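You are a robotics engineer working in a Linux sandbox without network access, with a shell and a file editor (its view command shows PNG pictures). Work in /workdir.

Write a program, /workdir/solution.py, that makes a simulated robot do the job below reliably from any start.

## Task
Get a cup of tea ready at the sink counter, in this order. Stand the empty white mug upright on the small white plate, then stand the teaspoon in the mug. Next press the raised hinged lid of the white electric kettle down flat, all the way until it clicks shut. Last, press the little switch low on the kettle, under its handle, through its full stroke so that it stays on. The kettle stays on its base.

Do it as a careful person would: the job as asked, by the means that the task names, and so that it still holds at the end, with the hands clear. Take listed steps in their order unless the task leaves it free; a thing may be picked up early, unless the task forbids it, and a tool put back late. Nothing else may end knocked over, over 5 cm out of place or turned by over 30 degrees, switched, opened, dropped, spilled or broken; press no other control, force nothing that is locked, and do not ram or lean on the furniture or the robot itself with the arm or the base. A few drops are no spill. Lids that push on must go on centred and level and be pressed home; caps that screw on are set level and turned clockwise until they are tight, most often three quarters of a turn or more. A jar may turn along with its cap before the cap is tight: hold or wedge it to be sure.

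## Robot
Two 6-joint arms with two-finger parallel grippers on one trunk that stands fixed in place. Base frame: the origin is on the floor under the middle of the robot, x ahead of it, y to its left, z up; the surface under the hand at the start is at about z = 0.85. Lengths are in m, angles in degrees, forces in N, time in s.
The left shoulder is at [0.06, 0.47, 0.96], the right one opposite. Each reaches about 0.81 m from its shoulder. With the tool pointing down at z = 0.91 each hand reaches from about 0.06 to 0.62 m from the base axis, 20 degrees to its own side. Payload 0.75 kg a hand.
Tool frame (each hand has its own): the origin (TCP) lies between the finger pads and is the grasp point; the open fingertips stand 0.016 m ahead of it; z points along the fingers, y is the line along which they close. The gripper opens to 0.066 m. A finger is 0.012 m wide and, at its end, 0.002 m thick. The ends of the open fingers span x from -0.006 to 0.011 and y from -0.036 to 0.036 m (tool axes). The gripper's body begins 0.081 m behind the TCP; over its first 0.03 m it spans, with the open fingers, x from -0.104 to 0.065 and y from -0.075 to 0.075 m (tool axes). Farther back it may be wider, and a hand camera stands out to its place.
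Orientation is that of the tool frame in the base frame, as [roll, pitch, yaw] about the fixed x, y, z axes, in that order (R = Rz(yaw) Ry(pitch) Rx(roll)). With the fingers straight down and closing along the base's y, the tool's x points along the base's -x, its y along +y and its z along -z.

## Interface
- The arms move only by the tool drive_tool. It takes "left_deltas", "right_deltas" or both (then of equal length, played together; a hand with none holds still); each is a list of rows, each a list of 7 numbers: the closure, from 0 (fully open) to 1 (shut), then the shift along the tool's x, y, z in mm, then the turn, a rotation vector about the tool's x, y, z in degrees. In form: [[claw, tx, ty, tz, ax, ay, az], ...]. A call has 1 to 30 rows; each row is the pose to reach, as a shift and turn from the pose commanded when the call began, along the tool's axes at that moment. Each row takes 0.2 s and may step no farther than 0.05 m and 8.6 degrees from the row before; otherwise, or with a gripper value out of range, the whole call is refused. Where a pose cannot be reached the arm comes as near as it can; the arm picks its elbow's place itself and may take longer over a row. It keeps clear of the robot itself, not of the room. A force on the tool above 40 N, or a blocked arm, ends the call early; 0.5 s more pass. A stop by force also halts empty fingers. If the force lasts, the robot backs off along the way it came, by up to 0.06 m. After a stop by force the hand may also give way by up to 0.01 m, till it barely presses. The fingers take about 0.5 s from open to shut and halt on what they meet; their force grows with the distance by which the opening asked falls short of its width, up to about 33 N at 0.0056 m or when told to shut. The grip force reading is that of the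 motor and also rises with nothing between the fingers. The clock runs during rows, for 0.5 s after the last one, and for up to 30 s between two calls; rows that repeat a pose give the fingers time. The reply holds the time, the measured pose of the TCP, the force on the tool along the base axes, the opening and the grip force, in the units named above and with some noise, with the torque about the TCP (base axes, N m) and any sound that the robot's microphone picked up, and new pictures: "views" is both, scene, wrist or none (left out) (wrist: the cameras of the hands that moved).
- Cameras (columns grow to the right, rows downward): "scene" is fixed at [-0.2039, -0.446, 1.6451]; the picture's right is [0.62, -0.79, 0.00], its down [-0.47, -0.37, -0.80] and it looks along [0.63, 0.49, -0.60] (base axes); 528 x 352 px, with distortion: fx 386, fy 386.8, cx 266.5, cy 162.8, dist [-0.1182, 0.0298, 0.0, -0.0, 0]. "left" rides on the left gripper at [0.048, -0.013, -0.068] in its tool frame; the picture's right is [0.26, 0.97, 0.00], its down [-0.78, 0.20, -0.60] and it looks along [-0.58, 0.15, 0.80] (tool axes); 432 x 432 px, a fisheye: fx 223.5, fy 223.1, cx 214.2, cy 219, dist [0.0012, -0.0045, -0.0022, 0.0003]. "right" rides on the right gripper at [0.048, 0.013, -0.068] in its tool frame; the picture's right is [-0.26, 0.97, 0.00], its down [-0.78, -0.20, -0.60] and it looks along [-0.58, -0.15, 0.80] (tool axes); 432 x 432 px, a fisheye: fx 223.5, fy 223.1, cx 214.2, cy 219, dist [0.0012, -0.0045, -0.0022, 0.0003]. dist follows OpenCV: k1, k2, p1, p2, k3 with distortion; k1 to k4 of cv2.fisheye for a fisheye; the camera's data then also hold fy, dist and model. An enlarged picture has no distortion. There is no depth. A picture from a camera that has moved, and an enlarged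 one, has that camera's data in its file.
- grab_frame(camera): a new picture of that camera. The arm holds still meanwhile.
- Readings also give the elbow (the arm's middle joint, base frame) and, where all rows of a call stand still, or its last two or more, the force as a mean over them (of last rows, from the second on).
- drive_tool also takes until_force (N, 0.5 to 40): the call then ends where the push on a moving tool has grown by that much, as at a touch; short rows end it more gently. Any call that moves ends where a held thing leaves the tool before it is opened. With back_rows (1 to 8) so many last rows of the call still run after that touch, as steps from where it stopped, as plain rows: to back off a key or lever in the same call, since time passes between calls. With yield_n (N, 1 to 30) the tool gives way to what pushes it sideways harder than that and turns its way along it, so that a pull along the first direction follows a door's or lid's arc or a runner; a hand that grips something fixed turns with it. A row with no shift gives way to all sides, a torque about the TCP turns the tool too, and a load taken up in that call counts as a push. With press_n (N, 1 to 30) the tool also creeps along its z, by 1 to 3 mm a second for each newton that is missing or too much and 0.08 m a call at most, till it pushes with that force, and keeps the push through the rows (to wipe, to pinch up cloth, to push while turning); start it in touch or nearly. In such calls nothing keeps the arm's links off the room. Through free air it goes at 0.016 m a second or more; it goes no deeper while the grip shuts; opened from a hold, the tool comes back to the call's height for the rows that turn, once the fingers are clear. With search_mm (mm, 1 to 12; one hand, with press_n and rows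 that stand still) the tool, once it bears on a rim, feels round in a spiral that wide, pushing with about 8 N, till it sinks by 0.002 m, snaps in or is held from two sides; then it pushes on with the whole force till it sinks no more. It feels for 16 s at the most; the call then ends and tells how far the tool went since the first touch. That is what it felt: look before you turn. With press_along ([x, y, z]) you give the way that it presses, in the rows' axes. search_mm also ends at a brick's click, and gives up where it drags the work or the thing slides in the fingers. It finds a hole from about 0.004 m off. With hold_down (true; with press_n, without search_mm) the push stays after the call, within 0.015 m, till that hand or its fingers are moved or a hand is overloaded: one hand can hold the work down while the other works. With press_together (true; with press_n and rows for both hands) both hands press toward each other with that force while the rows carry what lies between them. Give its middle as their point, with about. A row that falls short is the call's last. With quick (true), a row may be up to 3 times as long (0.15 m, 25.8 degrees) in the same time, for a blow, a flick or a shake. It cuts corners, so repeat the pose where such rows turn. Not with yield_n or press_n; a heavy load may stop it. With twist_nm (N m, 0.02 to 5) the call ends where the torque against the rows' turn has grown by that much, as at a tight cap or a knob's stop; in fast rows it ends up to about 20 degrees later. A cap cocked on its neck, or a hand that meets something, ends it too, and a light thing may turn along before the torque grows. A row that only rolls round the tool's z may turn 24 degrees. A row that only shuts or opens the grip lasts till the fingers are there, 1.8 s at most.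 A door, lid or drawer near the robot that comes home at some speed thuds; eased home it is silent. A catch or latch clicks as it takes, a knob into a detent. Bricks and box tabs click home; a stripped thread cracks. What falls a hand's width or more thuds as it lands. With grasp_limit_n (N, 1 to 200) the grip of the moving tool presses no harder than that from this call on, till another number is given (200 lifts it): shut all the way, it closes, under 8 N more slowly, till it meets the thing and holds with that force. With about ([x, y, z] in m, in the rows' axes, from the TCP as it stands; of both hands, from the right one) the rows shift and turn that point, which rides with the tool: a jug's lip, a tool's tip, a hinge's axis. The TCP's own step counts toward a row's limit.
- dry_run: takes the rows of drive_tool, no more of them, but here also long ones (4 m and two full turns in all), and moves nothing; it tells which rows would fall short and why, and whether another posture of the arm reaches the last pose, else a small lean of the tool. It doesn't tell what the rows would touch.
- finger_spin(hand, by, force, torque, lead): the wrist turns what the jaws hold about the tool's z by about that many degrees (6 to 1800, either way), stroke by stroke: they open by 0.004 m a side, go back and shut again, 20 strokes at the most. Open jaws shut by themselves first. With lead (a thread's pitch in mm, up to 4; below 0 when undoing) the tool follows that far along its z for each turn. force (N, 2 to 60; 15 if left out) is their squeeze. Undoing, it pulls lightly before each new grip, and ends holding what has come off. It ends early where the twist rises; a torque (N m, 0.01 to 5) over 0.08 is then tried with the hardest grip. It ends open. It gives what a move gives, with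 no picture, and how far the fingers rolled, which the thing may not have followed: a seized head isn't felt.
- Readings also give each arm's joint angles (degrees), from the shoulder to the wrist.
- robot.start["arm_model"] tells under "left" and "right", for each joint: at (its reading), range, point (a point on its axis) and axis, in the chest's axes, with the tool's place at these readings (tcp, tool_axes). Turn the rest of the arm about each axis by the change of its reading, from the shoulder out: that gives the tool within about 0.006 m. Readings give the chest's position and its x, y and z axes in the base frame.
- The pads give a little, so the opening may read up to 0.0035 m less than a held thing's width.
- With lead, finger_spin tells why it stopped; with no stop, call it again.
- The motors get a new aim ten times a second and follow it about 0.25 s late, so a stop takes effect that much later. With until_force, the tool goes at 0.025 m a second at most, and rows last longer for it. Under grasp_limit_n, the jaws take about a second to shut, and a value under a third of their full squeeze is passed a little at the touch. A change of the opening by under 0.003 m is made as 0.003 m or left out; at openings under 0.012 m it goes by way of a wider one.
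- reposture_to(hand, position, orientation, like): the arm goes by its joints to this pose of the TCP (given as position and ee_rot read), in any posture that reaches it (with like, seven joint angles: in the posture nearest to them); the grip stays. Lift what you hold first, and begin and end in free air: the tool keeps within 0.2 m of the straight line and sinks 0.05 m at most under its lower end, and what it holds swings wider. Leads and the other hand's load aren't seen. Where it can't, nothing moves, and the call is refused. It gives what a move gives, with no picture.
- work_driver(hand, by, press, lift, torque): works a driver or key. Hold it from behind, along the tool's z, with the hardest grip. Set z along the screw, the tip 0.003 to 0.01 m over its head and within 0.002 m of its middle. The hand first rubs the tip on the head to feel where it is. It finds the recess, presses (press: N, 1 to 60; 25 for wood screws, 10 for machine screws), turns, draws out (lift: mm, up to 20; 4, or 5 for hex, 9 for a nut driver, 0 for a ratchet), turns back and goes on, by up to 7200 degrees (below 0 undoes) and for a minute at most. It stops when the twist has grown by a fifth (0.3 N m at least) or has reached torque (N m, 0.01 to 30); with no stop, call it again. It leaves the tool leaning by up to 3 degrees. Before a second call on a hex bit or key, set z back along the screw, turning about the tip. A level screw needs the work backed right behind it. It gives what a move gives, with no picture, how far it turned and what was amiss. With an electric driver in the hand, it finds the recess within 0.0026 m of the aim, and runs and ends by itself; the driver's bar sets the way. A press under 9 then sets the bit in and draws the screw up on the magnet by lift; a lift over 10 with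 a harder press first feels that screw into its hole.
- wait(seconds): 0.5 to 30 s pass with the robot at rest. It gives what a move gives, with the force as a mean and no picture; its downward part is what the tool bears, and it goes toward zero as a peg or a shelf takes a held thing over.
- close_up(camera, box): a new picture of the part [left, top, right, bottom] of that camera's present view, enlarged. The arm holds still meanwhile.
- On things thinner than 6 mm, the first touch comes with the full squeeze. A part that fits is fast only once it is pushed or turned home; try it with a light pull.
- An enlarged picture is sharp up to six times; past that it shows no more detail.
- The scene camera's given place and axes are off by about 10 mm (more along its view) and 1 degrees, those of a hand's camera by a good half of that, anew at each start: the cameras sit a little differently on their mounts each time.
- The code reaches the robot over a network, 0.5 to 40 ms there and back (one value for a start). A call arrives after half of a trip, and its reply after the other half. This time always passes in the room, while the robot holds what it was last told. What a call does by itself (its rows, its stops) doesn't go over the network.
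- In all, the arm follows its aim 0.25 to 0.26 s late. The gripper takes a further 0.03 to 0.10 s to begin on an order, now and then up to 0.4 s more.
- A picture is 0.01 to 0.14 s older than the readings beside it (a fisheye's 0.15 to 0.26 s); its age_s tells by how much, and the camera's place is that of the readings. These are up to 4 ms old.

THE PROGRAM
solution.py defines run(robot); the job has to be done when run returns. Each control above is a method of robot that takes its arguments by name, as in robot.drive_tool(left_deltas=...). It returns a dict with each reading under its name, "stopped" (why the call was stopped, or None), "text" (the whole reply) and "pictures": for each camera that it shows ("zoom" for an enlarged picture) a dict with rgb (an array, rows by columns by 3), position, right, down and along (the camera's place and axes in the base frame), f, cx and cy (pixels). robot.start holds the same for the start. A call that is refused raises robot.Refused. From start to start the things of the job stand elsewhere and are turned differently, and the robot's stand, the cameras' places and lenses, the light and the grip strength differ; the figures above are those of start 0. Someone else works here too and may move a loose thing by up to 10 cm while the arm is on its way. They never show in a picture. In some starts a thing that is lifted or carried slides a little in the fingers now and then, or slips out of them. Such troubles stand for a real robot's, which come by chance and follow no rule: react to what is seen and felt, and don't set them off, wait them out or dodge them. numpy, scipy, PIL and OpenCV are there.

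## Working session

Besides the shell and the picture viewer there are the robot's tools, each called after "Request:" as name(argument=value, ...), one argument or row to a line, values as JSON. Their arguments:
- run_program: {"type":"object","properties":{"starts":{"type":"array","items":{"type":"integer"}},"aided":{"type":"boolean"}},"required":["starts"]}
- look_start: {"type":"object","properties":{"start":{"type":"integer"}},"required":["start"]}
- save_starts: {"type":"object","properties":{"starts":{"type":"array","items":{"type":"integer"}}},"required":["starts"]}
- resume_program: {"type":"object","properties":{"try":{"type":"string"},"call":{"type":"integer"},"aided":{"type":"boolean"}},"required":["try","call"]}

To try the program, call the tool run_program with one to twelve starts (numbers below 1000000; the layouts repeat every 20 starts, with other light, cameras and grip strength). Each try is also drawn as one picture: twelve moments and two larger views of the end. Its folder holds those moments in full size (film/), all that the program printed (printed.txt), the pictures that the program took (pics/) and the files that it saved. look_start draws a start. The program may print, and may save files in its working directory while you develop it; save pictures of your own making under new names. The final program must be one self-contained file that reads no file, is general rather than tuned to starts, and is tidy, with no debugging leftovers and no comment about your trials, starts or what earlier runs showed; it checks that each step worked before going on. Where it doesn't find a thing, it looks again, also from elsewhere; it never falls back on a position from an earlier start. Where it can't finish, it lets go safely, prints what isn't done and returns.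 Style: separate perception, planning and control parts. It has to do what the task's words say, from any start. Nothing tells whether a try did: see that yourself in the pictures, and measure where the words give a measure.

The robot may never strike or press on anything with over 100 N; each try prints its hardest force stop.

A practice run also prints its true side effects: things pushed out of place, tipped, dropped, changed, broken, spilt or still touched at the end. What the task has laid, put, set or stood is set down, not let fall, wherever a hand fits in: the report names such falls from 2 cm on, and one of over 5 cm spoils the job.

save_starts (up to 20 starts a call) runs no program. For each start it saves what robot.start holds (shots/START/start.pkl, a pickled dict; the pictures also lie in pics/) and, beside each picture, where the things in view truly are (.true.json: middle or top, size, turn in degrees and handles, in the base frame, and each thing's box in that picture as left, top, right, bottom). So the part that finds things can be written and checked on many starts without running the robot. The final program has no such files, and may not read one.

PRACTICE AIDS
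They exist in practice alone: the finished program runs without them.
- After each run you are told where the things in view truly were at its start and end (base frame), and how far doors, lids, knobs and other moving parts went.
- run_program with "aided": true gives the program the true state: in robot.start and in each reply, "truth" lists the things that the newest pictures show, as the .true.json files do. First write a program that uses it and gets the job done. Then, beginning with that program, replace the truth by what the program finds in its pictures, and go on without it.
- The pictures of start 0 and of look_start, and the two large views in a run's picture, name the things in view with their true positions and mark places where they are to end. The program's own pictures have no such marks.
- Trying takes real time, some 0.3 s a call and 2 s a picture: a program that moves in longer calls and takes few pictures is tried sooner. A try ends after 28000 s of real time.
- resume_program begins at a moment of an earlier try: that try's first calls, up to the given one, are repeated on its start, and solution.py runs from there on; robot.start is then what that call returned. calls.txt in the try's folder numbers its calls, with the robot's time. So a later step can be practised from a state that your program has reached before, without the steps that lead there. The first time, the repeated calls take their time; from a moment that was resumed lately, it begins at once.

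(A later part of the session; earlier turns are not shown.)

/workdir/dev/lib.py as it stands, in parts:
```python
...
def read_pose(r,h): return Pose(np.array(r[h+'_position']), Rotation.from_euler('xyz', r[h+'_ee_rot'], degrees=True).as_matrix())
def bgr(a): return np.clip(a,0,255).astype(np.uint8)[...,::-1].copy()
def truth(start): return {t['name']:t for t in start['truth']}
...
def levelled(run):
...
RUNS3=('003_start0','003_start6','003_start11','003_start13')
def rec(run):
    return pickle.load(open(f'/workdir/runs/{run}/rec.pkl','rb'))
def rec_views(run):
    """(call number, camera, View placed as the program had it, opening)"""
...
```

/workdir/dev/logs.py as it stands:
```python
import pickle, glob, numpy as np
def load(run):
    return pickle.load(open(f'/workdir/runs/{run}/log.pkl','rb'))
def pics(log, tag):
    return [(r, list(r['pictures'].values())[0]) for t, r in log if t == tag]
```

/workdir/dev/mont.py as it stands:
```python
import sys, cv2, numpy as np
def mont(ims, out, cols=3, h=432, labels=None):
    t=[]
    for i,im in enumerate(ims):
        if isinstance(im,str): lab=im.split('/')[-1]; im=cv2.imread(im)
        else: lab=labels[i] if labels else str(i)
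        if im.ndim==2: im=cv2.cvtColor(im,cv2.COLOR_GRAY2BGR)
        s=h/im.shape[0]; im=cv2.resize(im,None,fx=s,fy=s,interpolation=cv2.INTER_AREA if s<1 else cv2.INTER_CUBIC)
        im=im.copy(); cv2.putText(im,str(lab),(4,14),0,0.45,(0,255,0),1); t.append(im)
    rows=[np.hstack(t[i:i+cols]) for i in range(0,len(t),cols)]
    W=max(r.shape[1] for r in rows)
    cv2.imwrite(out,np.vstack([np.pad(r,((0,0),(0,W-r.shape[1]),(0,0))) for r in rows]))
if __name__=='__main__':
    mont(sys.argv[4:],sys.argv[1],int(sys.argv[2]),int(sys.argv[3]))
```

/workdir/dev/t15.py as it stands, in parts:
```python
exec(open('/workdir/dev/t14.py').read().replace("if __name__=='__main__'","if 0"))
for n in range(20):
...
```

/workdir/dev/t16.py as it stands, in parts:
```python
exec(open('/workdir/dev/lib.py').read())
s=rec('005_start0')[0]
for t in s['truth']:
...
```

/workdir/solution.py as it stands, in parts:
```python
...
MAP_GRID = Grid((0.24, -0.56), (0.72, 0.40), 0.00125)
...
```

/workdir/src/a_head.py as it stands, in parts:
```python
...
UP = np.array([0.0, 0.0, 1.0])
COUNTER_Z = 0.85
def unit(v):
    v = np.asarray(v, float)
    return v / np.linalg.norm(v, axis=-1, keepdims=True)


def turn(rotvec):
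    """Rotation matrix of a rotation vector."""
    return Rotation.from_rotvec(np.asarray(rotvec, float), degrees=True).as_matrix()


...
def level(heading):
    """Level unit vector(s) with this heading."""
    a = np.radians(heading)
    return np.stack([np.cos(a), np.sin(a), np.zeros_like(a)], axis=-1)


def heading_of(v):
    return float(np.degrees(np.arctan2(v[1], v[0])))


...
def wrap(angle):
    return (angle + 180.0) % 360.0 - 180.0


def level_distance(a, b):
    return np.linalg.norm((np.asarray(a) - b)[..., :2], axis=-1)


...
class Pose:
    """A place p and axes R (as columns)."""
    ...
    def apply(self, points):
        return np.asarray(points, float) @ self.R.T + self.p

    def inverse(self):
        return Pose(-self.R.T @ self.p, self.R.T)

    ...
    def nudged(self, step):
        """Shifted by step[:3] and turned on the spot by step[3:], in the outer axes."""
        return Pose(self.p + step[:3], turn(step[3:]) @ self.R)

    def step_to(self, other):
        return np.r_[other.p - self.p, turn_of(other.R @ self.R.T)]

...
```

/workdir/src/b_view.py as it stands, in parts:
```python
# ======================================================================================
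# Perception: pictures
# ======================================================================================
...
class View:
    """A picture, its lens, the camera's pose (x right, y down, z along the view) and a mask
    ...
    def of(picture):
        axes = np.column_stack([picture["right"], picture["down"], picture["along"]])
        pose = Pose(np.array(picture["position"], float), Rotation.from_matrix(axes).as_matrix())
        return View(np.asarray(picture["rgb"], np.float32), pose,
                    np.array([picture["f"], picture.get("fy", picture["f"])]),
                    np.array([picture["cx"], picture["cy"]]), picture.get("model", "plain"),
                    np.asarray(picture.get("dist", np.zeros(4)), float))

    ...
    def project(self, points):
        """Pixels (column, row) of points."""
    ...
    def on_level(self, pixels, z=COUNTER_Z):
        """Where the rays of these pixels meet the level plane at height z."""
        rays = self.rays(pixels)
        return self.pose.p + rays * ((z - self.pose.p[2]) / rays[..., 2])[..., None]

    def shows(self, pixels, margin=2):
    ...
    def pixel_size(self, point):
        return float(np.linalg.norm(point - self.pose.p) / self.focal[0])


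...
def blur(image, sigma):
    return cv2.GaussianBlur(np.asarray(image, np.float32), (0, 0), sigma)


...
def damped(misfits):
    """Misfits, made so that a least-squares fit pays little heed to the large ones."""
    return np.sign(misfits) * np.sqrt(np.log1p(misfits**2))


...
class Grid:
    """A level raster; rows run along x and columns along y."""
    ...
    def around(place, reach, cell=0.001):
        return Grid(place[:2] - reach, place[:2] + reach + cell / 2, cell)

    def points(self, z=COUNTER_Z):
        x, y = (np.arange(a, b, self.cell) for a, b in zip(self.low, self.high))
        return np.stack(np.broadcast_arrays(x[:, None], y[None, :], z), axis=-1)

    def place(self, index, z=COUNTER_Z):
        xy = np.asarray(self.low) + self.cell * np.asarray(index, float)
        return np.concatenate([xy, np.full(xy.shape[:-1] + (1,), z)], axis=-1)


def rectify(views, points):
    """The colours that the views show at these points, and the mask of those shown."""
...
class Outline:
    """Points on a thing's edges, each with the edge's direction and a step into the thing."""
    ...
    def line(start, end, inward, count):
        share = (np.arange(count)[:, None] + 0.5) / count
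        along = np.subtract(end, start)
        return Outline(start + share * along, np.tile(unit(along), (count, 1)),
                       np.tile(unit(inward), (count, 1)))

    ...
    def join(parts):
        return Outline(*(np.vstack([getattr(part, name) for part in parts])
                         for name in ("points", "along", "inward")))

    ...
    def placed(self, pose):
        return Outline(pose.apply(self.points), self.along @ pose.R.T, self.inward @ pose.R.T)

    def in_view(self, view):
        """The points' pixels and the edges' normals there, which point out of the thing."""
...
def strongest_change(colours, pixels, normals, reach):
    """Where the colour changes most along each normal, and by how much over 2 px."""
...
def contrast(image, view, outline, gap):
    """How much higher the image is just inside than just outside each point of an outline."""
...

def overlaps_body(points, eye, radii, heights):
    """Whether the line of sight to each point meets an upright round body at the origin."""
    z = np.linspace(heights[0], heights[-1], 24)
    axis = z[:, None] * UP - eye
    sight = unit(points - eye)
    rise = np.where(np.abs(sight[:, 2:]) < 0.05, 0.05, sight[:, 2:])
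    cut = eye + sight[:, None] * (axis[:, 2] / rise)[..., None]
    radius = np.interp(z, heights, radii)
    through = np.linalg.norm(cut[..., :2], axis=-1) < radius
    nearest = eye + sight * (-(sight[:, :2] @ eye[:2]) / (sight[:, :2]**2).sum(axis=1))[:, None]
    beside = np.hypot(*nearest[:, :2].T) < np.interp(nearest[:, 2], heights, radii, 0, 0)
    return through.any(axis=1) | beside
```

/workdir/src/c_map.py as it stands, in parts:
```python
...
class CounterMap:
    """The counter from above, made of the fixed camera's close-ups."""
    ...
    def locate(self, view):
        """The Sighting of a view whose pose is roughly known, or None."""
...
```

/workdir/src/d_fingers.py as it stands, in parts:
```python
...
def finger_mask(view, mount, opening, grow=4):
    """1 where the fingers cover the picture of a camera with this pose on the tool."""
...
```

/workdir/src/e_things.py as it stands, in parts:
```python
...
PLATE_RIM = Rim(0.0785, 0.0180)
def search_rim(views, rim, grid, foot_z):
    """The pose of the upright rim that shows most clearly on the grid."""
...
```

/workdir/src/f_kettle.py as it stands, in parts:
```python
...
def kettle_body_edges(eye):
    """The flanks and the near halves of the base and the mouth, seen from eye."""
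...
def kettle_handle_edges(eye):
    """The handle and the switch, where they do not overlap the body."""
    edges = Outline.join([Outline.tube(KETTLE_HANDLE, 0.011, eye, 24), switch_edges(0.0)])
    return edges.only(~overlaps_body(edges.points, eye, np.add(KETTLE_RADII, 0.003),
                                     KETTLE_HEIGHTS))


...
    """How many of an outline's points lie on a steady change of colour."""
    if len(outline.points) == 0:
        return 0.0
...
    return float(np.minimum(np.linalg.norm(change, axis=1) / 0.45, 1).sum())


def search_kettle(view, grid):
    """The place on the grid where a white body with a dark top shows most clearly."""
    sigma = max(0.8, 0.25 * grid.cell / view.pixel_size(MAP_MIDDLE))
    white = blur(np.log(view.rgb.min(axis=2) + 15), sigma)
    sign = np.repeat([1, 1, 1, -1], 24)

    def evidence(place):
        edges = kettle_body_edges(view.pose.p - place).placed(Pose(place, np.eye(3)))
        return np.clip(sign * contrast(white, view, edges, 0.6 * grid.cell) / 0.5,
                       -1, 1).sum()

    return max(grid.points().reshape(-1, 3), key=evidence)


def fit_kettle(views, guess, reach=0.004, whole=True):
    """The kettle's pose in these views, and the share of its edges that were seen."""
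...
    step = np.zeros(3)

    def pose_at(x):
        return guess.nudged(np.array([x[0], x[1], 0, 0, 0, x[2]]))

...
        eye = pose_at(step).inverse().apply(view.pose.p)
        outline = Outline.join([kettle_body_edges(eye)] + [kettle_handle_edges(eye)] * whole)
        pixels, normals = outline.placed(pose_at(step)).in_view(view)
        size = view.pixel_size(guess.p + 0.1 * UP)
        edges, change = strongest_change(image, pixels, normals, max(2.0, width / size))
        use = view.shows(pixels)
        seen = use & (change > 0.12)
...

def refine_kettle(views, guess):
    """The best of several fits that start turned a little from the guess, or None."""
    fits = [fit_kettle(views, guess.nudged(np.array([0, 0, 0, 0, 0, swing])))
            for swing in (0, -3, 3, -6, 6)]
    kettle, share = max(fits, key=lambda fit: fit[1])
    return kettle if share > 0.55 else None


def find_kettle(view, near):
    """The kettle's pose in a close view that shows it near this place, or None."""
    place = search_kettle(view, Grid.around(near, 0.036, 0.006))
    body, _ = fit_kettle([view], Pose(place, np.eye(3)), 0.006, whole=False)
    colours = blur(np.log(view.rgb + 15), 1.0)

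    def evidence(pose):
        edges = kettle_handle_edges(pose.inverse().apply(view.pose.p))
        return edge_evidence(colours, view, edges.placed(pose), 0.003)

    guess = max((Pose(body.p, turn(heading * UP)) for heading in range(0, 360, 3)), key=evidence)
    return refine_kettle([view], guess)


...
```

View /workdir/view/a.png

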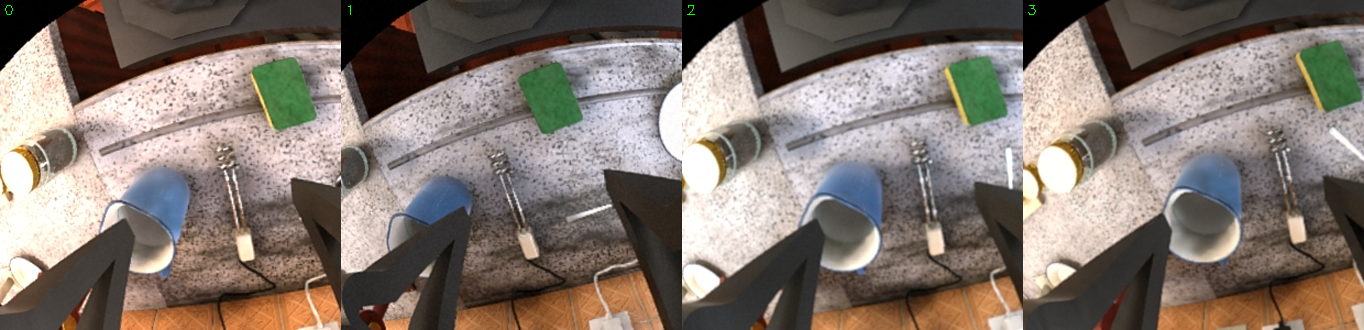

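```bash
cd /workdir/dev && cat > t17.py <<'E'
exec(open('/workdir/dev/lib.py').read())
ims=[]
for run in RUNS3:
    s,log,pose,tl,hv=levelled(run); T=truth(s); t=T['teaspoon']
    off=(search_rim(tl,PLATE_RIM,MAP_GRID,.85).p-T['small enamel plate']['centre'])*[1,1,0]
    P=Pose(np.array(t['centre'])*[1,1,0]+off+.85*UP,turn([0,0,t['yaw']]))
    g=Grid((-0.03,-0.085),(0.03,0.085),0.0004).points(0.003)[...,[1,0,2]]
    for vs in (tl,[hv[0][2]],[hv[6][2]]):
        c,m=rectify(vs,P.apply(g)); ims.append(bgr(c))
mont(ims,'/workdir/view/a.png',3,210)
E
rm ../view/a.png; python t17.py
```

```text
(no output)
```

View /workdir/view/a.png

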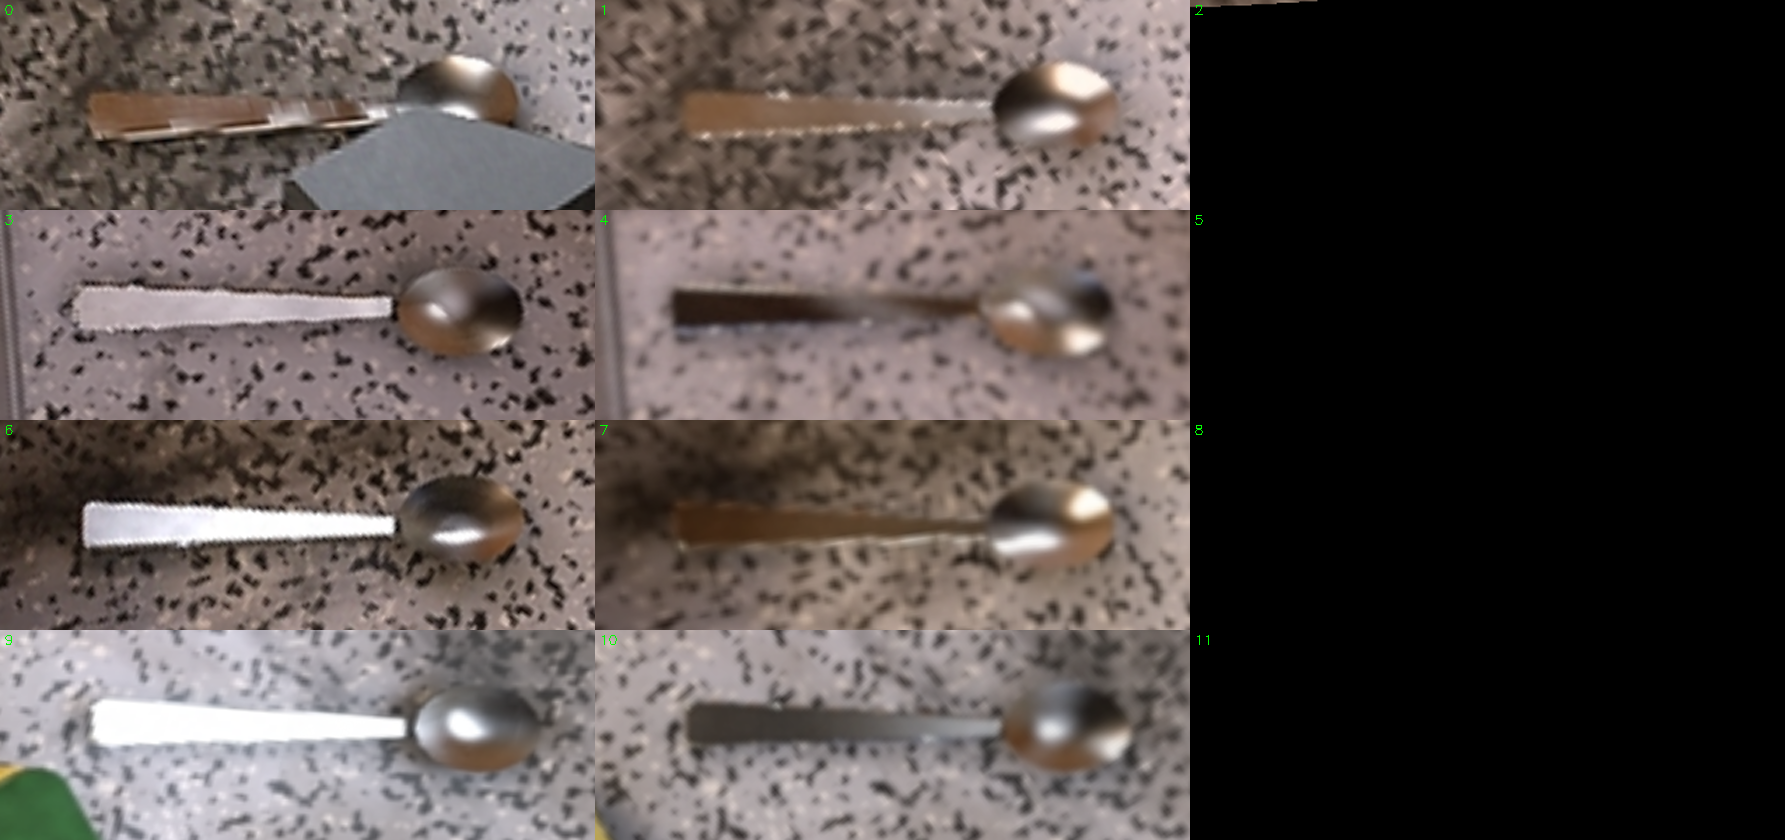

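```bash
cd /workdir && python - <<'E'
exec(open('dev/ed.py').read()) if False else None
open('dev/ed.py','w').write('''def edit(f,*pairs):
    f='/workdir/'+f; t=open(f).read()
    for a,b in pairs:
        assert a in t,(f,a); t=t.replace(a,b)
    open(f,'w').write(t)
def between(f,a,b,new):
    f='/workdir/'+f; t=open(f).read(); i=t.index(a); j=t.index(b,i+1) if b else len(t); open(f,'w').write(t[:i]+new+t[j:])
''')
exec(open('dev/ed.py').read())
between('src/f_kettle.py','def edge_evidence','def search_kettle','')
between('src/f_kettle.py','def fit_kettle','def refine_kettle','''def kettle_edges(eye):
    return Outline.join([kettle_body_edges(eye), kettle_handle_edges(eye)])


''')
edit('src/f_kettle.py',("fit_kettle(views, guess.nudged(np.array([0, 0, 0, 0, 0, swing])))","fit_on_counter(views, kettle_edges, guess.slid(0, 0, swing), 0.004)"),
("fit_kettle([view], Pose(place, np.eye(3)), 0.006, whole=False)","fit_on_counter([view], kettle_body_edges, Pose(place, np.eye(3)), 0.006)"))
edit('src/a_head.py',('''    def step_to(''','''    def slid(self, x, y, swing):
        return self.nudged(np.array([x, y, 0, 0, 0, swing]))

    def step_to('''))
edit('src/b_view.py',('def overlaps_body','''def edge_evidence(colours, view, outline, gap):
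    """How many of an outline's points lie on a steady change of colour."""
    if len(outline.points) == 0:
        return 0.0
    change = ndimage.uniform_filter1d(contrast(colours, view, outline, gap), 7, axis=0)
    return float(np.minimum(np.linalg.norm(change, axis=1) / 0.45, 1).sum())


def fit_on_counter(views, edges_from, guess, reach):
    """Slides and swings a thing until its edges, as edges_from(eye) gives them, lie on those
    in the views. Gives its pose and the share of the edges in view that agree."""
    colours = [blur(np.log(view.rgb + 15), 0.6) for view in views]
    step = np.zeros(3)

    def measure(image, view, width):
        pose = guess.slid(*step)
        outline = edges_from(pose.inverse().apply(view.pose.p))
        pixels, normals = outline.placed(pose).in_view(view)
        size = view.pixel_size(pose.apply(outline.points.mean(axis=0)))
        edges, change = strongest_change(image, pixels, normals, max(2.0, width / size))
        seen = view.shows(pixels) & (change > 0.12)
        return view, outline.points[seen], edges[seen], normals[seen] * size, view.shows(pixels)

    def misfit(x):
        off = [((view.project(guess.slid(*x).apply(points)) - edges) * normals).sum(axis=1)
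               for view, points, edges, normals, _ in found]
        return np.r_[damped(np.concatenate(off) / 0.0008), x / [0.02, 0.02, 15.0]]

    for width in reach * np.array([1.0, 1.0, 0.7, 0.5]):
        found = [measure(image, view, width) for image, view in zip(colours, views)]
        step = least_squares(misfit, step, x_scale=[0.001, 0.001, 1], ftol=1e-4).x
    agree = (np.abs(misfit(step)[:-3]) < damped(2.0)).sum()
    shown = [part[-1] for part in found]
    return guess.slid(*step), agree / max(np.concatenate(shown).sum(), 0.6 * len(shown[0]))


def overlaps_body'''))
E
cat > src/g_spoon.py <<'E'
# ======================================================================================
# Perception: the spoon. Its frame lies under its middle, with x towards the bowl.
# ======================================================================================

SPOON_LENGTH = 0.125
SPOON_HANDLE = ([-0.0625, 0.026], [0.0060, 0.0025])
SPOON_OVAL = (0.0445, 0.018, 0.0115)


def spoon_edges(_eye=None):
    (end, neck), (wide, narrow) = SPOON_HANDLE
    middle, long, short = SPOON_OVAL
    parts = [Outline.line(np.array([end, s * wide, 0.002]), [neck, s * narrow, 0.005],
                          [0, -s, 0], 28) for s in (1, -1)]
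    parts.append(Outline.line(np.array([end, -wide, 0.002]), [end, wide, 0.002], [1, 0, 0], 4))
    out = level(np.linspace(-155, 155, 36))
    parts.append(Outline(out * [long, short, 0] + [middle, 0, 0.005],
                         unit(np.cross(UP, out) * [long, short, 0]), -out))
    return Outline.join(parts)


def spoon_zones(heading, cell):
    """Averaging kernels for the handle, the counter by it, the bowl and the counter round it."""
    half = int(0.08 / cell)
    i, j = cell * np.mgrid[-half:half + 1, -half:half + 1]
    cos, sin, _ = level(heading)
    x, y = cos * i + sin * j, cos * j - sin * i
    width = np.interp(x, *SPOON_HANDLE)
    along = (x > -0.060) & (x < 0.020)
    oval = np.hypot((x - SPOON_OVAL[0]) / SPOON_OVAL[1], y / SPOON_OVAL[2])
    zones = [along & (np.abs(y) < width - 0.0012),
             along & (np.abs(y - width - 0.007) < 0.0045),
             along & (np.abs(y + width + 0.007) < 0.0045),
             oval < 0.85, (oval > 1.2) & (oval < 1.9) & (x > 0.03)]
    return [(zone / zone.sum()).astype(np.float32) for zone in zones]


def search_spoon(views, grid, count=8):
    """(score, pose) of the places where the counter's speckle has a gap of the spoon's shape."""
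    colours, shown = rectify(views, grid.points(COUNTER_Z + 0.003))
    shown = cv2.erode(shown.astype(np.uint8), np.ones((5, 5))).astype(np.float32)
    grey = blur(np.log(colours.mean(axis=2) + 20), 0.0007 / grid.cell)
    dx, dy = np.gradient(grey, grid.cell / 0.001)
    disc = cv2.getStructuringElement(cv2.MORPH_ELLIPSE, (2 * int(0.003 / grid.cell) + 1,) * 2)
    spots = np.minimum(cv2.morphologyEx(grey, cv2.MORPH_BLACKHAT, disc), 0.12)

    def mean(image, zone, unseen):
        return cv2.filter2D(np.where(shown > 0, image, unseen).astype(np.float32), -1, zone)

    best, headings = np.full(grey.shape, -np.inf), np.zeros(grey.shape)
    for heading in range(0, 360, 5):
        handle, left, right, bowl, ring = spoon_zones(heading, grid.cell)
        cos, sin, _ = level(heading)
        rough = np.minimum(np.abs(cos * dx + sin * dy), 0.05)
        beside = np.minimum(mean(rough, left, 0.01), mean(rough, right, 0.01))
        score = (np.log((beside + 0.004) / (mean(rough, handle, 0.03) + 0.004))
                 + 0.7 * np.log((mean(spots, ring, 0.02) + 0.01) / (mean(spots, bowl, 0.05) + 0.01)))
        headings[score > best] = heading
        best = np.maximum(best, score)
    peaks = np.argwhere(best == ndimage.maximum_filter(best, int(0.012 / grid.cell)))
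    peaks = sorted(map(tuple, peaks), key=lambda peak: -best[peak])[:count]
    return [(best[peak], Pose(grid.place(peak), turn(headings[peak] * UP))) for peak in peaks]


def find_spoon(views, grid):
    """The pose of the spoon where it lies on the counter, or None."""
    options = []
    for score, guess in search_spoon(views, grid):
        showing = [view for view in views if view.shows(view.project(guess.p))]
        if showing:
            pose, share = fit_on_counter(showing, spoon_edges, guess, 0.003)
            options.append((score + 3 * share, pose))
    score, pose = max(options, key=lambda option: option[0], default=(0, None))
    return pose if score > 2.6 else None


def find_jug_flank(view):
    """The y up to which the blue jug reaches in a view from its left, or None."""
    red, _, blue = np.moveaxis(blur(view.rgb, 1.5), 2, 0)
    pixels = np.argwhere(blue > 1.35 * red + 12)[:, ::-1]
    x, y, _ = view.on_level(pixels).T
    y = y[(x > 0.25) & (x < 0.65) & (y > -0.9) & (y < -0.4)]
    return float(np.percentile(y, 99.5)) if len(y) > 300 else None


E
cat > dev/t18.py <<'E'
exec(open('/workdir/dev/lib.py').read())
def report(tag,views,grid,t):
    t0=time.time(); out=[]
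    for score,g in search_spoon(views,grid):
        sh=[v for v in views if v.shows(v.project(g.p))]
        if not sh: continue
        p,share=fit_on_counter(sh,spoon_edges,g,0.003)
        good=level_distance(p.p,t['centre'])<0.018 and abs(wrap(heading_of(p.R[:,0])-t['yaw']))<10
        out.append((round(score+3*share,2),round(float(score),2),round(float(share),2),good,p))
    out.sort(key=lambda o:-o[0]); G=[o for o in out if o[3]]; B=[o for o in out if not o[3]]
    print(tag,'good',[float(x) for x in G[0][:3]] if G else None, (np.round(1000*(G[0][4].p-t['centre'])[:2]),round(wrap(heading_of(G[0][4].R[:,0])-t['yaw']),1)) if G else '','bad',([float(x) for x in B[0][:3]],B[0][4].p[:2]) if B else None,f'{time.time()-t0:.1f}s')
if __name__=='__main__':
  for run in RUNS3:
    s,log,pose,tl,hv=levelled(run); t=truth(s)['teaspoon']
    report(run+' tiles',tl,MAP_GRID,t)
    g=read_pose(s,'right').inverse()@View.of(s['pictures']['right']).pose
    for j in (0,5): v=hv[j][2]; report('  hand',[replace(v,hidden=finger_mask(v,g,.066,14))],MAP_GRID,t)
    v=CounterMap(tl).locate(View.of(s['pictures']['right'])).view; print('  jug',find_jug_flank(v),truth(s)['water jug']['centre'][1]+.0485)
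  vs=rec_views('005_start0'); report('005',[v for i,c,v,o in vs if i in (4,5,6)],MAP_GRID,truth(rec('005_start0')[0])['teaspoon'])
E
cd dev && python t18.py
```

```text
003_start0 tiles good None  bad ([3.93, 1.57, 0.79], array([0.296, 0.111])) 3.2s
  hand good None  bad ([2.95, 1.02, 0.65], array([ 0.658, -0.276])) 3.3s
  hand good None  bad ([2.68, 1.5, 0.4], array([ 0.504, -0.042])) 3.2s
  jug -0.5571634092233183 -0.5515
003_start6 tiles good None  bad ([3.81, 1.92, 0.63], array([0.295, 0.104])) 3.2s
  hand good None  bad ([3.11, 1.03, 0.69], array([ 0.295, -0.201])) 3.3s
  hand good None  bad ([3.12, 1.18, 0.65], array([ 0.651, -0.229])) 3.3s
  jug -0.5682061894775279 -0.5515
003_start11 tiles good None  bad ([3.94, 1.85, 0.7], array([0.288, 0.106])) 3.4s
  hand good None  bad ([3.35, 1.22, 0.71], array([ 0.648, -0.231])) 3.5s
  hand good None  bad ([3.88, 1.35, 0.84], array([ 0.648, -0.235])) 3.6s
  jug -0.5655097532233105 -0.5515
003_start13 tiles good [4.88, 2.1, 0.93] (array([2., 4.]), 1.1) bad ([3.69, 1.72, 0.66], array([0.289, 0.138])) 3.6s
  hand good [3.68, 1.0, 0.9] (array([1., 3.]), 1.1) bad ([2.63, 1.16, 0.49], array([ 0.664, -0.235])) 3.4s
  hand good None  bad ([2.61, 1.33, 0.43], array([ 0.491, -0.063])) 3.3s
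  jug -0.505415347592317 -0.5015000000000001
005 good None  bad ([3.27, 1.59, 0.56], array([0.296, 0.104])) 3.5s
```

```bash
cd /workdir/dev && cat > t19.py <<'E'
exec(open('/workdir/dev/lib.py').read())
for run in RUNS3:
    s,log,pose,tl,hv=levelled(run); t=truth(s)['teaspoon']
    for views in (tl,[hv[0][2]]):
        grid=Grid.around(np.array(t['centre']),0.1,0.00125)
        off=(search_rim(tl,PLATE_RIM,MAP_GRID,.85).p-t['centre']*np.zeros(3)-truth(s)['small enamel plate']['centre'])*[1,1,0]
        P=Pose(np.array(t['centre'])*[1,1,0]+off+.85*UP,turn([0,0,t['yaw']]))
        P,share=fit_on_counter([v for v in views if v.shows(v.project(P.p))],spoon_edges,P,0.004)
        grid=Grid.around(P.p,0.08,0.00125)
        colours, shown = rectify(views, grid.points(COUNTER_Z + 0.003))
        grey = blur(np.log(colours.mean(axis=2) + 20), 0.0007 / grid.cell)
        dx, dy = np.gradient(grey, grid.cell / 0.001)
        disc = cv2.getStructuringElement(cv2.MORPH_ELLIPSE, (5,5))
        spots = np.minimum(cv2.morphologyEx(grey, cv2.MORPH_BLACKHAT, disc), 0.12)
        h=heading_of(P.R[:,0]); Z=spoon_zones(h,grid.cell); c,sn,_=level(h); rough=np.minimum(np.abs(c*dx+sn*dy),.05)
        print(run,round(share,2),[round(float((z*rough).sum()),4) for z in Z[:3]],[round(float((z*spots).sum()),4) for z in Z[3:]], [(round(float(a),2),round(float(level_distance(b.p,P.p)),3)) for a,b in search_spoon(views,Grid.around(P.p,0.1,0.00125),3)])
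E
python t19.py
```

```text
003_start0 0.62 [0.0212, 0.0355, 0.0358] [0.0264, 0.0251] [(1.9, 0.08), (1.28, 0.071), (1.12, 0.087)]
003_start0 0.71 [0.0129, 0.0344, 0.0304] [0.032, 0.0438] [(1.05, 0.139), (1.01, 0.001), (0.91, 0.123)]
003_start6 0.89 [0.0062, 0.024, 0.0275] [0.0268, 0.0415] [(1.36, 0.098), (1.32, 0.106), (1.28, 0.088)]
003_start6 0.7 [0.0204, 0.0184, 0.0226] [0.0242, 0.0292] [(1.29, 0.133), (0.98, 0.098), (0.97, 0.101)]
003_start11 0.85 [0.0093, 0.0358, 0.0365] [0.028, 0.0408] [(1.4, 0.002), (1.02, 0.037), (0.78, 0.068)]
003_start11 0.71 [0.0122, 0.0344, 0.0307] [0.0296, 0.0407] [(1.23, 0.136), (0.98, 0.078), (0.94, 0.072)]
003_start13 0.93 [0.0011, 0.0242, 0.0232] [0.0188, 0.0424] [(2.07, 0.001), (1.18, 0.045), (1.14, 0.107)]
003_start13 0.9 [0.0119, 0.0301, 0.0269] [0.0289, 0.047] [(1.05, 0.088), (1.0, 0.081), (0.99, 0.075)]
```

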